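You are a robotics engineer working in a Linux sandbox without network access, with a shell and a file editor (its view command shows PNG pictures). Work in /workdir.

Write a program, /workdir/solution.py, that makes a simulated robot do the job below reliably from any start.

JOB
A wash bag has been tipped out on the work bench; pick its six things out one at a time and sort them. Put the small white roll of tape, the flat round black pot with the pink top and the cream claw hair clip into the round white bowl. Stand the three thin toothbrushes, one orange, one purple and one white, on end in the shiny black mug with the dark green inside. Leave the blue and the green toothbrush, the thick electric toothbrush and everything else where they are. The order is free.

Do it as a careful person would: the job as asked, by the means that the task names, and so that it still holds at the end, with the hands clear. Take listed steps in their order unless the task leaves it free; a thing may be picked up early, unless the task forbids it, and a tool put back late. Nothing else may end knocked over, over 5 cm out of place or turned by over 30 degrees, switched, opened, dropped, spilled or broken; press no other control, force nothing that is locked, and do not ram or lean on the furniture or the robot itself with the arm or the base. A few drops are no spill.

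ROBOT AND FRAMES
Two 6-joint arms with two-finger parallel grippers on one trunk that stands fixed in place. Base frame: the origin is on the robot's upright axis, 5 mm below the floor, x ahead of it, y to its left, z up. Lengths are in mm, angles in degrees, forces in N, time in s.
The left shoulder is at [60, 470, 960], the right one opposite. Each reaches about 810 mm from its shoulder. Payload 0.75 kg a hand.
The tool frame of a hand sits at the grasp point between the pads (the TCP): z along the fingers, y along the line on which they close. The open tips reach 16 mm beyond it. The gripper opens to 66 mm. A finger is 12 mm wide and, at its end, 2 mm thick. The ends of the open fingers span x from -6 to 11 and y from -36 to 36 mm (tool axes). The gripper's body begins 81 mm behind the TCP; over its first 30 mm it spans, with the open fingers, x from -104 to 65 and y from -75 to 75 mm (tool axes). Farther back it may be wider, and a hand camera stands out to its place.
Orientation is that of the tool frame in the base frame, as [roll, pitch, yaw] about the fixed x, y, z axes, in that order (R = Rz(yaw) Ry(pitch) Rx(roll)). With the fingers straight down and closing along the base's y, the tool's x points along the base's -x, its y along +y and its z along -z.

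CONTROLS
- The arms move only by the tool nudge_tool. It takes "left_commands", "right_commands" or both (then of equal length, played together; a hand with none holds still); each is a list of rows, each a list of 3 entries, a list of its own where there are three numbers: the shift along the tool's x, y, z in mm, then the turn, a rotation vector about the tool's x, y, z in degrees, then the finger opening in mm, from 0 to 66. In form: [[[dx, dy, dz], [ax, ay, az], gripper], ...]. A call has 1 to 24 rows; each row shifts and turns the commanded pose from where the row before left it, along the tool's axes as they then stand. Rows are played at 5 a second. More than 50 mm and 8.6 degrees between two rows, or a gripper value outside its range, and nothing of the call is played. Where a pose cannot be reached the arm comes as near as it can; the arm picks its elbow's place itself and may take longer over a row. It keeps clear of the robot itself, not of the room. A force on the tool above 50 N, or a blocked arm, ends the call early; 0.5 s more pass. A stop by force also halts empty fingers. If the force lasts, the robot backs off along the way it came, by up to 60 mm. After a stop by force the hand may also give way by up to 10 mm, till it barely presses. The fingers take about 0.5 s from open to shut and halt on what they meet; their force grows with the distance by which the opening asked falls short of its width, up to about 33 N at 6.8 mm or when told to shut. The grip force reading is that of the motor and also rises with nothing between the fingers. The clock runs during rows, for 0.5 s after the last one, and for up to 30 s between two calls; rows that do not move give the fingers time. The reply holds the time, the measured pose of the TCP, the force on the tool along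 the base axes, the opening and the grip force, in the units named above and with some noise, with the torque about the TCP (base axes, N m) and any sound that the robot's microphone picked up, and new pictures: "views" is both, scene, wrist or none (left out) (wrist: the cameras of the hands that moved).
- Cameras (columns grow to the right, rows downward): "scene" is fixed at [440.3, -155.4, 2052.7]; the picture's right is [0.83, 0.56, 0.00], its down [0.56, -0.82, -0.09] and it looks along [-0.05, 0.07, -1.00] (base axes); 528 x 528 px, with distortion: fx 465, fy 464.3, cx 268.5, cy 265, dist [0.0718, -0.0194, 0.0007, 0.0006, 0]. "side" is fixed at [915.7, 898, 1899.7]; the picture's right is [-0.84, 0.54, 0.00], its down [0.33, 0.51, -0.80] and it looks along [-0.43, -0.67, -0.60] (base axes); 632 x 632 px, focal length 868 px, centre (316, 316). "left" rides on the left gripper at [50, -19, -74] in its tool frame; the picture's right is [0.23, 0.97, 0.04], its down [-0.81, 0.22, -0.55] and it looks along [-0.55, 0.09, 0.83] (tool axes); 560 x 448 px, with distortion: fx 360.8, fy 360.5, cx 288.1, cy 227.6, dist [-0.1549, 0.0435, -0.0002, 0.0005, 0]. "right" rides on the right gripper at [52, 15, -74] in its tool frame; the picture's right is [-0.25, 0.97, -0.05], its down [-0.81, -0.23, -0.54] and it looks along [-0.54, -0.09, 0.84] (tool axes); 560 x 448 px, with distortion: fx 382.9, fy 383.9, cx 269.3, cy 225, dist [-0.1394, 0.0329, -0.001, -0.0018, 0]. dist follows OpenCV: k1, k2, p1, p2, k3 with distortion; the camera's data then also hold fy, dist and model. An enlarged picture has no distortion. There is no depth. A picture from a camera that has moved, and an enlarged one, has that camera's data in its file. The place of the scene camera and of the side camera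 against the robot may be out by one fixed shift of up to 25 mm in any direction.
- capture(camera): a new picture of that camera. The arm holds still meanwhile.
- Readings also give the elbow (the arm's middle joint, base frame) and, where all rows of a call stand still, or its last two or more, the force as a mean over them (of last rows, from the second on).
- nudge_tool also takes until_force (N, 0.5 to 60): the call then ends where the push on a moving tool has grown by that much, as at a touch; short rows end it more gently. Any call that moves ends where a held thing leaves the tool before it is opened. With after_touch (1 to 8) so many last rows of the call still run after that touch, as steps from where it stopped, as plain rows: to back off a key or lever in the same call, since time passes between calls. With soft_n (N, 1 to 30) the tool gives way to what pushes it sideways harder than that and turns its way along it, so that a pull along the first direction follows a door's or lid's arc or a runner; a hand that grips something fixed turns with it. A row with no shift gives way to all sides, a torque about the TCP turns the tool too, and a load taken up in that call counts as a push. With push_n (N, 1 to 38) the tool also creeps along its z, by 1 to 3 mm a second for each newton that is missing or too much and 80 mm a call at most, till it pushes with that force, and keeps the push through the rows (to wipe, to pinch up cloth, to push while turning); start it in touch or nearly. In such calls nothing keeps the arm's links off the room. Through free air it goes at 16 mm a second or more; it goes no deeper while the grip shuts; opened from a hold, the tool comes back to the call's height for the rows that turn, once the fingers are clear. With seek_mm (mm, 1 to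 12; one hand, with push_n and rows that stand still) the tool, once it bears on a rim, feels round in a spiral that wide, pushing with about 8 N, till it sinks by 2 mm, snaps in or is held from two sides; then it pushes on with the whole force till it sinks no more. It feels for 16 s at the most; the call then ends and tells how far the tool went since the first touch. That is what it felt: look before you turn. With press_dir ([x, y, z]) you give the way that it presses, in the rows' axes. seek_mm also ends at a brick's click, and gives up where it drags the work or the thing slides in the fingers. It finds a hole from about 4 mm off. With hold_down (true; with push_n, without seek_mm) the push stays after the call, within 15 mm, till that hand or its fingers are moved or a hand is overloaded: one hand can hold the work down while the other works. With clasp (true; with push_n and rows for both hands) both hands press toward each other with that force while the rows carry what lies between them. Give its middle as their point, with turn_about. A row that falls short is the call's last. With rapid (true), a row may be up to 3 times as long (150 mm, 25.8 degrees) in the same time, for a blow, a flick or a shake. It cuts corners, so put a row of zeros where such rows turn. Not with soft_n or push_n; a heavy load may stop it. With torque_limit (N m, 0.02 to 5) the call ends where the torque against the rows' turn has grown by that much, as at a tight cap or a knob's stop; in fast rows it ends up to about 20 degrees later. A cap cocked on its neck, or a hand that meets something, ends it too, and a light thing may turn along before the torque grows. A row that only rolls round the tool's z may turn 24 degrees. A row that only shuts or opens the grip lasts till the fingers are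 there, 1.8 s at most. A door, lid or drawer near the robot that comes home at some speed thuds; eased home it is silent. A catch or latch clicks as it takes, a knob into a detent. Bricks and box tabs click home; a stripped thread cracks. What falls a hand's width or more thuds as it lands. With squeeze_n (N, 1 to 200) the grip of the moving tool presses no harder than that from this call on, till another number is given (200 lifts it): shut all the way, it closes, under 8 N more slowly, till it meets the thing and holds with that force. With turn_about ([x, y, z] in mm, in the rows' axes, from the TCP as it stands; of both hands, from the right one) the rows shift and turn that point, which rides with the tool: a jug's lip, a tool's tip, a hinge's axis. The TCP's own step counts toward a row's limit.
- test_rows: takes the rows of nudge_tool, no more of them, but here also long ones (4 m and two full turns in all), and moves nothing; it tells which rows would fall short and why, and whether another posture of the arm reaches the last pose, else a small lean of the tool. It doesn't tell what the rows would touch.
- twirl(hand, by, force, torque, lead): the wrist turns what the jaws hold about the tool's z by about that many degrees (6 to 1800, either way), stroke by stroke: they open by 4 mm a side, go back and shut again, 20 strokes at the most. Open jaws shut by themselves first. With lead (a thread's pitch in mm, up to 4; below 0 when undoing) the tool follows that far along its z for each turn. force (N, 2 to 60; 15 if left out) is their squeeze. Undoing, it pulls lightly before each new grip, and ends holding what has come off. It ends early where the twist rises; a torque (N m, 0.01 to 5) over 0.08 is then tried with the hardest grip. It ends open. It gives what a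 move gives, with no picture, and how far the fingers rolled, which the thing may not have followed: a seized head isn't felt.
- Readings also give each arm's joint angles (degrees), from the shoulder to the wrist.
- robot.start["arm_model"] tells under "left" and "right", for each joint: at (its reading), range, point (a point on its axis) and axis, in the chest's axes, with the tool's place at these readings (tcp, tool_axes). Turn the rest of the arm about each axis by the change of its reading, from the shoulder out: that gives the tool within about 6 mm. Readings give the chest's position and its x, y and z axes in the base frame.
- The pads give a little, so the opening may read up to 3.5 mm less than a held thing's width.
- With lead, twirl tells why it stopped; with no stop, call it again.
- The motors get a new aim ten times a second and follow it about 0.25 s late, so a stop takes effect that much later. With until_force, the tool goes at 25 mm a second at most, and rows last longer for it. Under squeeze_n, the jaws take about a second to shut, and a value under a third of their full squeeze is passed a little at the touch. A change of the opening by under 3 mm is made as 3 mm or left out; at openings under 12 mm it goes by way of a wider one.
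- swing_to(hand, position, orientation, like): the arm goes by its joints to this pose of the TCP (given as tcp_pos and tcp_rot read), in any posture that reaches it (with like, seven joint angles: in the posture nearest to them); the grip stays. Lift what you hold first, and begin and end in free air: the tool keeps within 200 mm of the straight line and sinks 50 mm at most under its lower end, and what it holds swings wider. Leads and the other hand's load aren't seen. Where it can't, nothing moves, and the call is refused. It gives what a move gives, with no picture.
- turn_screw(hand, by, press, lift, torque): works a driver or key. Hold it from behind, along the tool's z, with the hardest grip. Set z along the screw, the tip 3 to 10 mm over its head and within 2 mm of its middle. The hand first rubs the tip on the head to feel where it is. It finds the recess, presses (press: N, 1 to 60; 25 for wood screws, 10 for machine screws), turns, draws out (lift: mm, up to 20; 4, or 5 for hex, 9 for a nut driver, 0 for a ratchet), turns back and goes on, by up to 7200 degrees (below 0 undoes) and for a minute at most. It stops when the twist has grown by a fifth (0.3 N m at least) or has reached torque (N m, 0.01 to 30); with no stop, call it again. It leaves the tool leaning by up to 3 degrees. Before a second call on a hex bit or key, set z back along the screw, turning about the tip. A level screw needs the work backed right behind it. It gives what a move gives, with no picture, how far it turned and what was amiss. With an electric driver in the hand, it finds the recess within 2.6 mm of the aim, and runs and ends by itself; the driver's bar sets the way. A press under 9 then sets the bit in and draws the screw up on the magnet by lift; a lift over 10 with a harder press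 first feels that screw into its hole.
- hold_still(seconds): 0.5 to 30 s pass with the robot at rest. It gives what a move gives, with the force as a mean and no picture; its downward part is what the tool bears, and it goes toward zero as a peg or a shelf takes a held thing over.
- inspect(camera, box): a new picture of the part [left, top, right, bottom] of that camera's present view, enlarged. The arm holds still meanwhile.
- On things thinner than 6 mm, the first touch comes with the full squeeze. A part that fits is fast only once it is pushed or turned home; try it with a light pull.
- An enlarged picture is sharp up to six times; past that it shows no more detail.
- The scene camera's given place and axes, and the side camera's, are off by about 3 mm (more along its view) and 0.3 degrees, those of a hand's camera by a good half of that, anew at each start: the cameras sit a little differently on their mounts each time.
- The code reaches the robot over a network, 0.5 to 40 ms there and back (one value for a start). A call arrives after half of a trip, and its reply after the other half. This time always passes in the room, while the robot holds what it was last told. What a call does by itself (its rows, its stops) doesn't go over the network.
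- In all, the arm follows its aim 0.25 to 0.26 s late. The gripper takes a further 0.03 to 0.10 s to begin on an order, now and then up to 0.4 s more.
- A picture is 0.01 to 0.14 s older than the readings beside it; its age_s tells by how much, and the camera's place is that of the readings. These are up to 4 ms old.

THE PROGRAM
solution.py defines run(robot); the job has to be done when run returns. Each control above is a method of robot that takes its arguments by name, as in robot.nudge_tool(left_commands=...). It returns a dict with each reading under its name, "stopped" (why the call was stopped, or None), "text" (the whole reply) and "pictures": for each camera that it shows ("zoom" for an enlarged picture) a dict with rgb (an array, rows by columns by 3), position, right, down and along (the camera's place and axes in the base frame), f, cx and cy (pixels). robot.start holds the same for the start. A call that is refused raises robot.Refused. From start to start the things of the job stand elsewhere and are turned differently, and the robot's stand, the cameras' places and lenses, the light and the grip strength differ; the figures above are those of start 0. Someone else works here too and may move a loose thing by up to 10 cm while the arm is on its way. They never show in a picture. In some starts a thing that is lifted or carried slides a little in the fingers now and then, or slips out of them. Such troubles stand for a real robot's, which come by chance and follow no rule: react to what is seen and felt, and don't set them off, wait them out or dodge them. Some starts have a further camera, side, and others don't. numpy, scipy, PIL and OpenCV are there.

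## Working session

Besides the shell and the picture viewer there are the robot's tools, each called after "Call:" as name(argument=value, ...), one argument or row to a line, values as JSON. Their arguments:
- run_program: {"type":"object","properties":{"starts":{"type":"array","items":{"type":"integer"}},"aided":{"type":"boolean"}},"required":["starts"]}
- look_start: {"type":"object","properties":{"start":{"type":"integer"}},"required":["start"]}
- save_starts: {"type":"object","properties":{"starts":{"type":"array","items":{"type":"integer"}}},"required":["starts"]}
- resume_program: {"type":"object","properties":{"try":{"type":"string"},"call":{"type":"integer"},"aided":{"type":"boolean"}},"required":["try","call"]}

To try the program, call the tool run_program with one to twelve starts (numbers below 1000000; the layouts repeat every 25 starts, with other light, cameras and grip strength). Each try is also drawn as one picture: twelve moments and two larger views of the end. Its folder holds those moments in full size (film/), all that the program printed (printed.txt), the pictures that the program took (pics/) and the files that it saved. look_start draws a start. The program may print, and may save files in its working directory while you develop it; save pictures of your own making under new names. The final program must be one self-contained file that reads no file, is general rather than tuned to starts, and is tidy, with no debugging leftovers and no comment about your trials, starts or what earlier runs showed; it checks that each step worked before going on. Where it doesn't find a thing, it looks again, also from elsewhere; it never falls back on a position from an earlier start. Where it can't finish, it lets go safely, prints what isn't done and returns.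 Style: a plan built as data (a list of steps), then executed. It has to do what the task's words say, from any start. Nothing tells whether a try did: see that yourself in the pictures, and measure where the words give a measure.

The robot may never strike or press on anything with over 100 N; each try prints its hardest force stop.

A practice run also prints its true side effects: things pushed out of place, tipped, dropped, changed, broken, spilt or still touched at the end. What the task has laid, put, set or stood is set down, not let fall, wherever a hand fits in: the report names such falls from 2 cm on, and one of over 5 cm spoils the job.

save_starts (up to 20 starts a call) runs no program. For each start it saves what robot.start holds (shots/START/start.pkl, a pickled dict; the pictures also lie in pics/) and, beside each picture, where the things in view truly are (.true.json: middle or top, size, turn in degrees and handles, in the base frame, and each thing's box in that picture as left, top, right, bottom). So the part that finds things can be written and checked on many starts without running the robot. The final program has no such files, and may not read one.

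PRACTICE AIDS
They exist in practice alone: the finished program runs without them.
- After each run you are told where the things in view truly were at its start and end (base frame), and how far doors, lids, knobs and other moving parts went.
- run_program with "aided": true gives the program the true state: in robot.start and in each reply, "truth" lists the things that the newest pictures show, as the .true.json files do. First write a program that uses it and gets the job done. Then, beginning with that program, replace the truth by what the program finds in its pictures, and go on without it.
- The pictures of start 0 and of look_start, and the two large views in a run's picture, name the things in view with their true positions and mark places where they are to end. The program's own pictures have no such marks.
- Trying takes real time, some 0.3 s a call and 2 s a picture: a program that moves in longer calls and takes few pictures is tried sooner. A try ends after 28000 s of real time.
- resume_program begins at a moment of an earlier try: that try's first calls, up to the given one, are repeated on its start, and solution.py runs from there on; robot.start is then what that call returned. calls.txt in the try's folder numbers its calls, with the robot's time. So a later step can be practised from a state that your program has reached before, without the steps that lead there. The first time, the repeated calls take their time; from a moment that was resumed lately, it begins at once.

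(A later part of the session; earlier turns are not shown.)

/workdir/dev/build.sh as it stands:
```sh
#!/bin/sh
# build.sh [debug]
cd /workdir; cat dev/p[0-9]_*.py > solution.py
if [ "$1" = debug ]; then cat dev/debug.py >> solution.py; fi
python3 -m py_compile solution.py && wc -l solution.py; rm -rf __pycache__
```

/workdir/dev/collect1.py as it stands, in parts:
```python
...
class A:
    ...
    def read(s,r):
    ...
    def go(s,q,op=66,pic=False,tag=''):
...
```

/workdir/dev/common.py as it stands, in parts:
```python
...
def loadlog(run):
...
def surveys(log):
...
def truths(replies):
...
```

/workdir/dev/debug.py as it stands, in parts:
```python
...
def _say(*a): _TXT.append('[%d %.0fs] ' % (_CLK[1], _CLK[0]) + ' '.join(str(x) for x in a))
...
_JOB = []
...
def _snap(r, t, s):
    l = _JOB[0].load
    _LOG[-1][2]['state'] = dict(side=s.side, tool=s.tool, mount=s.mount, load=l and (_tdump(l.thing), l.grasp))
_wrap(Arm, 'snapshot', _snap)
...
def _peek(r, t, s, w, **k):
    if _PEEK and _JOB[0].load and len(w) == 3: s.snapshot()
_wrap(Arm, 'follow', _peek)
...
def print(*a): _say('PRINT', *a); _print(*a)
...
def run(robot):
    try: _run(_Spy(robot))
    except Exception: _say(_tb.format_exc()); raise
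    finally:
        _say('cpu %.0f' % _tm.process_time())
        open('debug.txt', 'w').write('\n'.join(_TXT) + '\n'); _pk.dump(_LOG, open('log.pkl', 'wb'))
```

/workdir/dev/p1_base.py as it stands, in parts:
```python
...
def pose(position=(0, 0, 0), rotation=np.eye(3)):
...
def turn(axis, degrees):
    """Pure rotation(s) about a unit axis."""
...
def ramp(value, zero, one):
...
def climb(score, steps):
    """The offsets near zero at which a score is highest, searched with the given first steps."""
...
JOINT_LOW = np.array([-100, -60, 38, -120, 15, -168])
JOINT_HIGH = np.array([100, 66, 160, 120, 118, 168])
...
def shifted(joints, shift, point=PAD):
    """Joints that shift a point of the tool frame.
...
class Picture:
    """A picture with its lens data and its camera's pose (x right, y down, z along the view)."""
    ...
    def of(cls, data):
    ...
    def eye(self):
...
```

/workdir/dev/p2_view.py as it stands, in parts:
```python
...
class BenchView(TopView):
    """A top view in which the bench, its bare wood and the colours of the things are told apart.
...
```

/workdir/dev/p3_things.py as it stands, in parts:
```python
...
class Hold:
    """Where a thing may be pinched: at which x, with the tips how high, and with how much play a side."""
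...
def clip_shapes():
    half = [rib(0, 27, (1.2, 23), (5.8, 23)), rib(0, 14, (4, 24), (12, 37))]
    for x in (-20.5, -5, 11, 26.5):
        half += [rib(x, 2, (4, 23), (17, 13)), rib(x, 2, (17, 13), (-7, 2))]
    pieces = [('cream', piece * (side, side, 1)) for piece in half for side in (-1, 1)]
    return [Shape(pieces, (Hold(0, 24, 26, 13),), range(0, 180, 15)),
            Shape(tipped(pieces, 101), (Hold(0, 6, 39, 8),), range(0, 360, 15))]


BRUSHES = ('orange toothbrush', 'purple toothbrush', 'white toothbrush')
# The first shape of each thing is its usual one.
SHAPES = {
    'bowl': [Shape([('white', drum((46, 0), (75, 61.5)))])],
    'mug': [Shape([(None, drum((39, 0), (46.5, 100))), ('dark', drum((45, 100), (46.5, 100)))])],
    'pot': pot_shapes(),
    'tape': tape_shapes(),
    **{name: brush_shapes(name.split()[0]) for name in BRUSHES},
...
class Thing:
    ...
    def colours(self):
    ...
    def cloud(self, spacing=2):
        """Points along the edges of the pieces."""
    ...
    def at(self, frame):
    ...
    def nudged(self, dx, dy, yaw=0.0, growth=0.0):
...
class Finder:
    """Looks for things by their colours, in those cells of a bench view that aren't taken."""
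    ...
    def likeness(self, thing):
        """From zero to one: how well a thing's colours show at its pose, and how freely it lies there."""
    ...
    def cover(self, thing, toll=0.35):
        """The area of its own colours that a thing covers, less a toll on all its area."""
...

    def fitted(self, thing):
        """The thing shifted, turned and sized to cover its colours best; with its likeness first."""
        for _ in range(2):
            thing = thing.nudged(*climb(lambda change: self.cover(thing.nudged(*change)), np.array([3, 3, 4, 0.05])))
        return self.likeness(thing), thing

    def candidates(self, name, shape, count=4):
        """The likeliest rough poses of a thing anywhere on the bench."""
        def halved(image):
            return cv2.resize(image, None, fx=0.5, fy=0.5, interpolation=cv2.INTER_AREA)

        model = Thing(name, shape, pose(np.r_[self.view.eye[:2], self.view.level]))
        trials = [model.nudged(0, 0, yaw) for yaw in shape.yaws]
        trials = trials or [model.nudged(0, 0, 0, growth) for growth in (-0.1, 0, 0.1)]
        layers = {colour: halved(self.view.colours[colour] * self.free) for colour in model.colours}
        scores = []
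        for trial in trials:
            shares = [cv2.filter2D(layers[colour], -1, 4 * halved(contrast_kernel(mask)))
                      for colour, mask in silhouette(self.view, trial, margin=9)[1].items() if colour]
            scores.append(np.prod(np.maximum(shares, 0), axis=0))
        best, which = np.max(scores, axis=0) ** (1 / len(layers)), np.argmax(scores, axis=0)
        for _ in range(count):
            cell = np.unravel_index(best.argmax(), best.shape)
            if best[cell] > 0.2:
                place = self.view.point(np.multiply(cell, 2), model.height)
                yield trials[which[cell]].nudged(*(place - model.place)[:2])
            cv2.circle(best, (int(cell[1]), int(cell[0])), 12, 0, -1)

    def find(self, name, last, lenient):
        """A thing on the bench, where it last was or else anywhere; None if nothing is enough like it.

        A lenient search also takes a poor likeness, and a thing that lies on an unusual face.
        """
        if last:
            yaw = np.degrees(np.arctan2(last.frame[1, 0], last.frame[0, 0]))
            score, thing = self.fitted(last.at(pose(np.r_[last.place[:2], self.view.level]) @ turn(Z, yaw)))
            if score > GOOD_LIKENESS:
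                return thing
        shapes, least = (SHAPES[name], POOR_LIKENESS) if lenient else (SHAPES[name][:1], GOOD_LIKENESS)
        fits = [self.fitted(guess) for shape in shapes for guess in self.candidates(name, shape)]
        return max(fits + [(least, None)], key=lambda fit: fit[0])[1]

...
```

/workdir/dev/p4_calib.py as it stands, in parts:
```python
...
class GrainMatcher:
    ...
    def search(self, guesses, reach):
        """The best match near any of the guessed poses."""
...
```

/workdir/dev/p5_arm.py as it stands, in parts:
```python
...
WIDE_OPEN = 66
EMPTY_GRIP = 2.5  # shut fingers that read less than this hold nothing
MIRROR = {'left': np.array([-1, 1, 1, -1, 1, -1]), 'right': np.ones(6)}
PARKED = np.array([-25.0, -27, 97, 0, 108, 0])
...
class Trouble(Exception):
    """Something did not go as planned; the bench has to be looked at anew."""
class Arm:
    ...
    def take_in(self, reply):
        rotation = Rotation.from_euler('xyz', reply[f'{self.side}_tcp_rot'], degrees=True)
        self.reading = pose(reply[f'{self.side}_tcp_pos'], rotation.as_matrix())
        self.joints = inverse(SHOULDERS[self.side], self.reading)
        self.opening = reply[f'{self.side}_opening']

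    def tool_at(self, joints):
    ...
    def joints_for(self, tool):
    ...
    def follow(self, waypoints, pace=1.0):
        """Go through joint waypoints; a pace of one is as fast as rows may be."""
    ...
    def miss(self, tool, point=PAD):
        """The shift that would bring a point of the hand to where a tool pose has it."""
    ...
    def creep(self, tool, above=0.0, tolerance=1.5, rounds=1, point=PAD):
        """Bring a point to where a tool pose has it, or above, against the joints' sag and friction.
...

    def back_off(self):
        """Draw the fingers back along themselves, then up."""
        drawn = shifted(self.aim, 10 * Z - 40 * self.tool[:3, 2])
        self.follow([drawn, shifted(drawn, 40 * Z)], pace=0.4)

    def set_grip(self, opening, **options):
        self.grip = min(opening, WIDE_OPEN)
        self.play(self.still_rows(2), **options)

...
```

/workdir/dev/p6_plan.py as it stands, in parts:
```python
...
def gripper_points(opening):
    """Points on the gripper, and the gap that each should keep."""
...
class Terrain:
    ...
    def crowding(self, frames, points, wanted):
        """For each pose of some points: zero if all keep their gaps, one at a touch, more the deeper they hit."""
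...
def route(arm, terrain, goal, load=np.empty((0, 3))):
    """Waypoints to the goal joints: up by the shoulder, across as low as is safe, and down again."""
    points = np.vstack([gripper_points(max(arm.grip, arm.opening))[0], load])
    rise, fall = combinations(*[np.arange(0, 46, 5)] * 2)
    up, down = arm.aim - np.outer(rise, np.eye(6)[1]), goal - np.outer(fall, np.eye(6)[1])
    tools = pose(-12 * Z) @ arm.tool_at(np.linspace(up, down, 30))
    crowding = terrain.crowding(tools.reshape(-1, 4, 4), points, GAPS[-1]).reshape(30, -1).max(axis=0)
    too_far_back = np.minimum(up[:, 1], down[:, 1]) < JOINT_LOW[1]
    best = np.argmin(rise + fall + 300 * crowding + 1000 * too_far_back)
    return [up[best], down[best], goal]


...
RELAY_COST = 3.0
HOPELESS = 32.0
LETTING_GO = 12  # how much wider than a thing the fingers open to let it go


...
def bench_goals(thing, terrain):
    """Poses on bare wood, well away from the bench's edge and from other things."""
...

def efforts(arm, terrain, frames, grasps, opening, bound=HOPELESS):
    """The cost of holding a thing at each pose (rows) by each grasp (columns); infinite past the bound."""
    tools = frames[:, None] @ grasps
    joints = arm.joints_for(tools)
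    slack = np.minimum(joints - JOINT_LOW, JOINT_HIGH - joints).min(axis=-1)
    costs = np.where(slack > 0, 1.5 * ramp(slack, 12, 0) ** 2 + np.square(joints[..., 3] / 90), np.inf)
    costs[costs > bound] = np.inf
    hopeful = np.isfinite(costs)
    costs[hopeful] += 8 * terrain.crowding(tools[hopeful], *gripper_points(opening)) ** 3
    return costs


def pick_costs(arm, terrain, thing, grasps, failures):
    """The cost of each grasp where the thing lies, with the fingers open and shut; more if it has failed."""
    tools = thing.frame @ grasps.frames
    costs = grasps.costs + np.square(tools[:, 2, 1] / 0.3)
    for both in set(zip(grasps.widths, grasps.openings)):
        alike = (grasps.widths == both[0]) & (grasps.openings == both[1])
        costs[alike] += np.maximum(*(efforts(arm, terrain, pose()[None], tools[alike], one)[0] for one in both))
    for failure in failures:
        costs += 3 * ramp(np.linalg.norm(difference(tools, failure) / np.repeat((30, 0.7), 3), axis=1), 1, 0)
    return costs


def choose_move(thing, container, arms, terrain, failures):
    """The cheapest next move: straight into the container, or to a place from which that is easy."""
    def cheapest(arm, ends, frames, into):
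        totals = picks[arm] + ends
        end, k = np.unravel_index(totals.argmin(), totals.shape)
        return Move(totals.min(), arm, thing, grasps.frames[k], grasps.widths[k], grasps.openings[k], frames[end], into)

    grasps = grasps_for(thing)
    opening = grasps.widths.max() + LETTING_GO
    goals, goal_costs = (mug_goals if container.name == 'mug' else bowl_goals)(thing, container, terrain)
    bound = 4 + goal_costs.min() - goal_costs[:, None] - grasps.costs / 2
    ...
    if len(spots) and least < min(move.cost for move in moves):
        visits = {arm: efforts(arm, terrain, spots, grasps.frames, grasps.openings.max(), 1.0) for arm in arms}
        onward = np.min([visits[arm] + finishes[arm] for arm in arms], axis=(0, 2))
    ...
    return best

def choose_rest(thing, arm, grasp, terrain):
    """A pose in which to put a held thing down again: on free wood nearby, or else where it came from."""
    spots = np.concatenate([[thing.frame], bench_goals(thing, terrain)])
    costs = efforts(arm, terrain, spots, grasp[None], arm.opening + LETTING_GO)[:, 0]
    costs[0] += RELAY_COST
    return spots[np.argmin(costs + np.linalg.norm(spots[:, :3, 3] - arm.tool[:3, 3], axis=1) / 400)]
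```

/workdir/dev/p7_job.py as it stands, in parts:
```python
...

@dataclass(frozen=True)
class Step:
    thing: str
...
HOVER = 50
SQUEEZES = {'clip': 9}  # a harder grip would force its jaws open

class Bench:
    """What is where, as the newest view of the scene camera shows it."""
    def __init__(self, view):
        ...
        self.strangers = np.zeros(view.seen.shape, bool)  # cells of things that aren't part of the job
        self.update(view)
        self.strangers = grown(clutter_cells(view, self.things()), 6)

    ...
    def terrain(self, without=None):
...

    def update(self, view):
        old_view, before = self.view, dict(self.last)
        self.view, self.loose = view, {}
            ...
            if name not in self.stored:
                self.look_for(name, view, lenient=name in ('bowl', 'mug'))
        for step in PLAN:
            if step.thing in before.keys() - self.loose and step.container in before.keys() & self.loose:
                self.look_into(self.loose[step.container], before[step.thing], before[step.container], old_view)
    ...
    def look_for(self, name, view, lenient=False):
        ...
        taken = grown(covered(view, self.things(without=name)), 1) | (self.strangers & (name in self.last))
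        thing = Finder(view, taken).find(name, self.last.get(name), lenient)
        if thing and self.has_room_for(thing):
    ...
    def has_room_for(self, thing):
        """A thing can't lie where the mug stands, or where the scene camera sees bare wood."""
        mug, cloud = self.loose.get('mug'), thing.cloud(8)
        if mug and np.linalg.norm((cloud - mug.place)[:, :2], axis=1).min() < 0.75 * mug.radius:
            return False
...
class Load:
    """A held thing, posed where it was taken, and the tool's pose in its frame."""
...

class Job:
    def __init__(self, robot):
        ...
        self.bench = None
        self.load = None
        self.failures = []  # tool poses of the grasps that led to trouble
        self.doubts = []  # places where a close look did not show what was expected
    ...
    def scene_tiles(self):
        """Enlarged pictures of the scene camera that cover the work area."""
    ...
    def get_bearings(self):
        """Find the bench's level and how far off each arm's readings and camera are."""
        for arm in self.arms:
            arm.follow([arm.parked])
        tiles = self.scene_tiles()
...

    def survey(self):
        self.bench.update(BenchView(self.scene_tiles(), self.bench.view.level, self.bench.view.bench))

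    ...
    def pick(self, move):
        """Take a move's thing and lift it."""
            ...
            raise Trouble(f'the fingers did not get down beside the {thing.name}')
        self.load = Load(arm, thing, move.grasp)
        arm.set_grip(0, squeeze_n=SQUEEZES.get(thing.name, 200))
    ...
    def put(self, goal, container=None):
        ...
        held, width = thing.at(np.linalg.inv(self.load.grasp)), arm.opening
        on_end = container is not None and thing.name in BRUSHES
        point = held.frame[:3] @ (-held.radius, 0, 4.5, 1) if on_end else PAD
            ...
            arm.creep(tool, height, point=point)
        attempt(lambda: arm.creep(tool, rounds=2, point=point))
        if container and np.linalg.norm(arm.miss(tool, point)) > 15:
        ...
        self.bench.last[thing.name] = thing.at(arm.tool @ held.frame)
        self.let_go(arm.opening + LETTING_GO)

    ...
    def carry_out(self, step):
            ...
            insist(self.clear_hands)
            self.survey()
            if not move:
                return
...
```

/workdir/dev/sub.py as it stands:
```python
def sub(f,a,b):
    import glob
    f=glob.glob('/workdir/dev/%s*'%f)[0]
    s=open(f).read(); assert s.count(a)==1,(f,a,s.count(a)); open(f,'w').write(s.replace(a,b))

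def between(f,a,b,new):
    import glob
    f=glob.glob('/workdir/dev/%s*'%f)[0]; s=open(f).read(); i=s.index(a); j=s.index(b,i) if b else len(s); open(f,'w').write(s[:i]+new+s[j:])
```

```bash
cd /workdir && export OMP_NUM_THREADS=1; mkdir -p dev/v2 && cp dev/p[0-9]_*.py dev/v2/ && cat > /tmp/e.py <<'EOF'
exec(open('dev/sub.py').read())
# arm
sub('p5','''        self.opening = reply[f'{self.side}_opening']
''','''        self.opening, self.grip_force = reply[f'{self.side}_opening'], reply[f'{self.side}_gripper_force']
''')
sub('p5','''MIRROR = {''','''SHOULDER = np.eye(6)[1]
RESTING_LAG, LIFTING_LAG = 0.6, 2.8  # degrees by which the shoulder hangs under its aim
MIRROR = {''')
between('p5','    def back_off(self):','    def set_grip','''    def relax(self):
        """Aim at where the hand is, so that it no longer presses on anything."""
        self.follow([self.joints - RESTING_LAG * SHOULDER])

    def lift(self, *shifts):
        """Make some shifts in a row. The shoulder takes the weight first, or the hand would dip."""
        path = [self.joints - LIFTING_LAG * SHOULDER]
        for shift in shifts:
            path.append(shifted(path[-1], shift))
        self.follow(path, pace=0.33)

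''')
sub('p6','np.outer(rise, np.eye(6)[1]), goal - np.outer(fall, np.eye(6)[1])','np.outer(rise, SHOULDER), goal - np.outer(fall, SHOULDER)')
between('p6','def efforts(','def pick_costs','''def efforts(arm, terrain, frames, grasps, opening, bound=HOPELESS):
    """The cost of holding a thing at each pose (rows) by each grasp (columns); infinite past the bound."""
    result = np.full((len(frames), len(grasps)), np.inf)
    for rows in np.array_split(np.arange(len(frames)), len(frames) // 40 + 1):
        tools = frames[rows, None] @ grasps
        joints = arm.joints_for(tools)
        slack = np.minimum(joints - JOINT_LOW, JOINT_HIGH - joints).min(axis=-1)
        costs = 1.5 * ramp(slack, 12, 0) ** 2 + np.square(joints[..., 3] / 90)
        hopeful = (slack > 0) & (costs <= np.broadcast_to(bound, result.shape)[rows])
        costs[hopeful] += 8 * terrain.crowding(tools[hopeful], *gripper_points(opening)) ** 3
        result[rows] = np.where(hopeful, costs, np.inf)
    return result


''')
sub('p6','    opening = grasps.widths.max() + LETTING_GO\n','    opening = grasps.openings.max()\n')
sub('p6','grasps.frames, grasps.openings.max(), 1.0)','grasps.frames, opening, 1.0)')
sub('p6','''LETTING_GO = 12  # how much wider than a thing the fingers open to let it go
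''','')
sub('p6','''def choose_rest(thing, arm, grasp, terrain):''','''def choose_rest(move, terrain):''')
sub('p6','''    spots = np.concatenate([[thing.frame], bench_goals(thing, terrain)])
    costs = efforts(arm, terrain, spots, grasp[None], arm.opening + LETTING_GO)[:, 0]
    costs[0] += RELAY_COST
    return spots[np.argmin(costs + np.linalg.norm(spots[:, :3, 3] - arm.tool[:3, 3], axis=1) / 400)]''','''    spots = np.concatenate([[move.thing.frame], bench_goals(move.thing, terrain)])
    costs = efforts(move.arm, terrain, spots, move.grasp[None], move.opening)[:, 0]
    costs[0] += RELAY_COST
    best = np.argmin(costs + np.linalg.norm(spots[:, :3, 3] - move.arm.tool[:3, 3], axis=1) / 400)
    return replace(move, goal=spots[best], container=None)''')
sub('p6','"""A pose in which to put a held thing down again: on free wood nearby, or else where it came from."""','"""A begun move changed to put its thing down again: on free wood nearby, or else where it came from."""')
# things
sub('p3','Hold(0, 24, 26, 13)','Hold(0, 24, 26, 15)')
sub('p3','''# The first shape of each''','''CONTAINERS = ('bowl', 'mug')
# The first shape of each''')
between('p3','    def fitted(self, thing):','    def candidates','''    def fitted(self, thing, scale):
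        """The thing shifted, turned and, with no scale given, sized to cover its colours; with its likeness first."""
        thing, steps = replace(thing, scale=scale or thing.scale), np.array([3, 3, 4, 0 if scale else 0.05])
        for _ in range(2):
            thing = thing.nudged(*climb(lambda change: self.cover(thing.nudged(*change)), steps))
        return self.likeness(thing), thing

''')
sub('p3','''        if last:
            yaw =''','''        scale = last.scale if last and name in CONTAINERS else None
        if last:
            yaw =''')
sub('p3','@ turn(Z, yaw)))\n            if score','@ turn(Z, yaw)), scale)\n            if score')
sub('p3','self.fitted(guess) for','self.fitted(guess, scale) for')
# bench
sub('p7',"SQUEEZES = {'clip': 9}  # a harder grip would force its jaws open","LETTING_GO = 12  # how much wider than a thing the fingers open, at least, to let it go\nSQUEEZES = {'clip': 6}  # a harder grip would force its jaws open")
sub('p7','''        self.update(view)
''','''        self.update(view, None)
''')
sub('p7','''    def update(self, view):
''','''    def update(self, view, handled):
        """Take in a new view; only the thing that was handled since the last one can have got into a container."""
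''')
sub('p7',"lenient=name in ('bowl', 'mug'))","lenient=name in CONTAINERS)")
sub('p7',"if step.thing in before.keys() - self.loose and","if step.thing in {handled, *self.stored} - self.loose.keys() and")
sub('p7','''        thing = Finder(view, taken).find(''','''        if name == 'mug' and name in self.last:
            taken |= np.max([view.colours[colour] for colour in ('orange', 'purple', 'white')], axis=0) > 0.5
        thing = Finder(view, taken).find(''')
sub('p7','''        mug, cloud = self.loose.get('mug'), thing.cloud(8)
        if mug and np.linalg''','''        mug, cloud = self.last.get('mug'), thing.cloud(8)
        if mug and thing.name != 'mug' and np.linalg''')
between('p7','@dataclass\nclass Load:','class Job:','')
sub('p7','''        self.load = None
        self.failures''','''        self.carrying = None  # the move whose thing is in the fingers
        self.failures''')
sub('p7','''    def survey(self):
        self.bench.update(BenchView(self.scene_tiles(), self.bench.view.level, self.bench.view.bench))''','''    def survey(self, handled):
        self.bench.update(BenchView(self.scene_tiles(), self.bench.view.level, self.bench.view.bench), handled)''')
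between('p7','        self.load = Load(arm','        on_end =','''        self.carrying = move
        arm.set_grip(0, squeeze_n=SQUEEZES.get(thing.name, 200))
        if not EMPTY_GRIP < arm.opening < move.opening - 2:
            self.let_go()
            raise Trouble(f'the fingers did not close on the {thing.name}')
        self.carrying = replace(move, thing=thing, grasp=move.grasp @ pose(-arm.miss(tool) @ tool[:3, :3] * (1, 0, 1)))
        arm.lift(HOVER * Z)

    def put(self, move):
        """Carry a move's thing over its goal, set it down there and let go."""
        arm, thing, container, tool = move.arm, move.thing, move.container, move.goal @ move.grasp
        held, width = thing.at(np.linalg.inv(move.grasp)), arm.opening
''')
sub('p7','arm.creep(tool, rounds=2, point=point))','arm.creep(tool, tolerance=2.5, rounds=3, point=point))')
between('p7','        self.let_go(arm.opening + LETTING_GO)','        for arm in self.arms:\n            if not np.allclose','''        self.let_go()

    def let_go(self):
        """Open the fingers till they press on nothing; draw them back along themselves, then up."""
        arm = self.carrying.arm
        arm.relax()
        arm.set_grip(max(self.carrying.opening, arm.opening + LETTING_GO))
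        while arm.grip_force > 1.5 and arm.grip < WIDE_OPEN:
            arm.set_grip(arm.grip + LETTING_GO)
        self.carrying = None
        arm.lift(5 * Z - 40 * arm.tool[:3, 2], 35 * Z)

    def make(self, move):
        self.pick(move)
        self.put(self.carrying)

    def clear_hands(self):
        """Set down whatever is still held, and take the arms out of the way."""
        move = self.carrying
        if move:
            move.arm.set_grip(0)
            if move.arm.opening > EMPTY_GRIP:
                self.put(choose_rest(move, self.bench.terrain(without=move.thing.name)))
            self.carrying = None
''')
sub('p7','''            self.survey()
''','''            self.survey(handled=move and step.thing)
''')
sub('debug','''    l = _JOB[0].load
''','''    l = _JOB[0].carrying
''')
sub('debug','_JOB[0].load and len(w) == 3:','_JOB[0].carrying and len(w) == 3:')
sub('debug',"_say('cpu %.0f' % _tm.process_time())","import resource; _say('cpu %.0f' % _tm.process_time(), 'rss', resource.getrusage(0).ru_maxrss // 1024)")
EOF
python3 /tmp/e.py && sh dev/build.sh debug; grep -n 'load\b' dev/p7*; cat > dev/t20.py <<'EOF'
# replay Bench over the surveys of logged runs; container errors against truth (relative to first survey)
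exec(open('/workdir/dev/common.py').read())
TN={'bowl':'washing bowl','mug':'tooth mug'}
for pat in sys.argv[1:]:
  for d in sorted(glob.glob(f'/workdir/runs/{pat}*/log.pkl')):
    run=d.split('/')[-2]; log=loadlog(run); txt=open(d[:-7]+'debug.txt').read()
    level=float(re.search(r'level ([\d.]+)',txt).group(1)); moves=[(int(a),b) for a,b in re.findall(r'\[(\d+) \d+s\] MOVE (.*?) (?:left|right)',txt)]
    b=None; off={}; out=[]
    for i,rs in surveys(log):
        tiles=[Picture.of(r['pictures']['zoom']) for r in rs]
        if b is None: b=Bench(BenchView(tiles,level))
        else: b.update(BenchView(tiles,level,b.view.bench),([None]+[m for c,m in moves if c<i-len(rs)])[-1])
        s=''
        for n in TN:
            T=[t for t in truths(rs) if t['name']==TN[n]]
            if n not in b.loose: s+='NO'+n
            elif T:
                e=(b.loose[n].place-T[0]['centre'])[:2]; s+='%.0f/'%np.linalg.norm(e-off.setdefault(n,e))
        out.append(s+''.join(n[0].upper() if n=='purple toothbrush' else n[0] for n in b.stored)+''.join('?'+n[:2] for n in SHAPES if n not in b.loose and n not in b.stored))
    print(run[-7:],' '.join(out),flush=True)
EOF
(python3 dev/t20.py 010_start1 > /tmp/o1 2>&1 &) ; python3 dev/t20.py 010_start2 010_start9; sleep 45; cat /tmp/o1
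```

```text
1513 solution.py
start20 0/0/ 0/0/t 0/0/t 1/0/tp 0/0/tp?cl 0/0/tp?cl 0/0/tp?cl 0/0/tpo?cl 0/0/tpoP?cl 0/1/tpoPw?cl 0/1/tpoPw?cl 0/1/tpoPw?cl
start21 0/0/ 1/1/t 1/1/t 0/1/tp 0/1/tp?cl 0/1/tp?cl 0/2/tpo?cl 0/2/tpo?cl 0/2/tpoP?cl 0/2/tpoP?cl 0/2/tpoP?cl 0/2/tpoP?cl 0/2/tpoPw?cl 0/2/tpoPw?cl 0/2/tpoPw?cl
start22 0/0/ 0/0/t 0/0/t 0/0/tp 0/0/tpc 0/0/tpco 0/0/tpcoP 0/0/tpcoPw
start23 0/0/ 0/0/ 0/0/t 0/0/t 1/0/tp 0/0/tpc 0/0/tpco 0/1/tpcoP 0/1/tpcoP 0/1/tpcoPw
_start9 0/0/ 1/0/t 1/0/tp 0/0/tp 0/0/tpo 0/0/tpoP 0/0/tpoPw
start11 0/0/ 0/0/t 0/0/tp 1/0/tpc 1/0/tpc 1/1/tpco 1/1/tpco 1/1/tpcoP 1/1/tpcoP 1/1/tpcoPw
start12 0/0/ 0/0/t 1/0/tp 1/0/tp 1/1/tp 1/0/tpo 1/1/tpoP 1/1/tpoPw 1/1/tpoPwc
start15 0/0/ 0/0/t 0/0/tp 0/0/tpc 0/0/tpc 0/0/tpc 0/0/tpco 0/0/tpco 0/0/tpcoP 0/0/tpcoP 0/1/tpcoPw
start16 0/0/ 0/0/ 1/0/t 1/0/tp 1/0/tp?cl 1/0/tp?cl 1/1/tpo?cl 1/1/tpo?cl 1/1/tpoP?cl 1/1/tpoP?cl 1/1/tpoPw?cl 1/1/tpoPw?cl 1/1/tpoPw?cl
start17 0/0/ 0/0/t 0/0/tp 0/0/tpc 0/0/tpco 0/0/tpcoP 0/1/tpcoPw
start19 0/0/ 0/0/ 1/0/t 1/0/tp 1/0/tpc 1/1/tpco 1/1/tpcoP 1/1/tpcoPw
```

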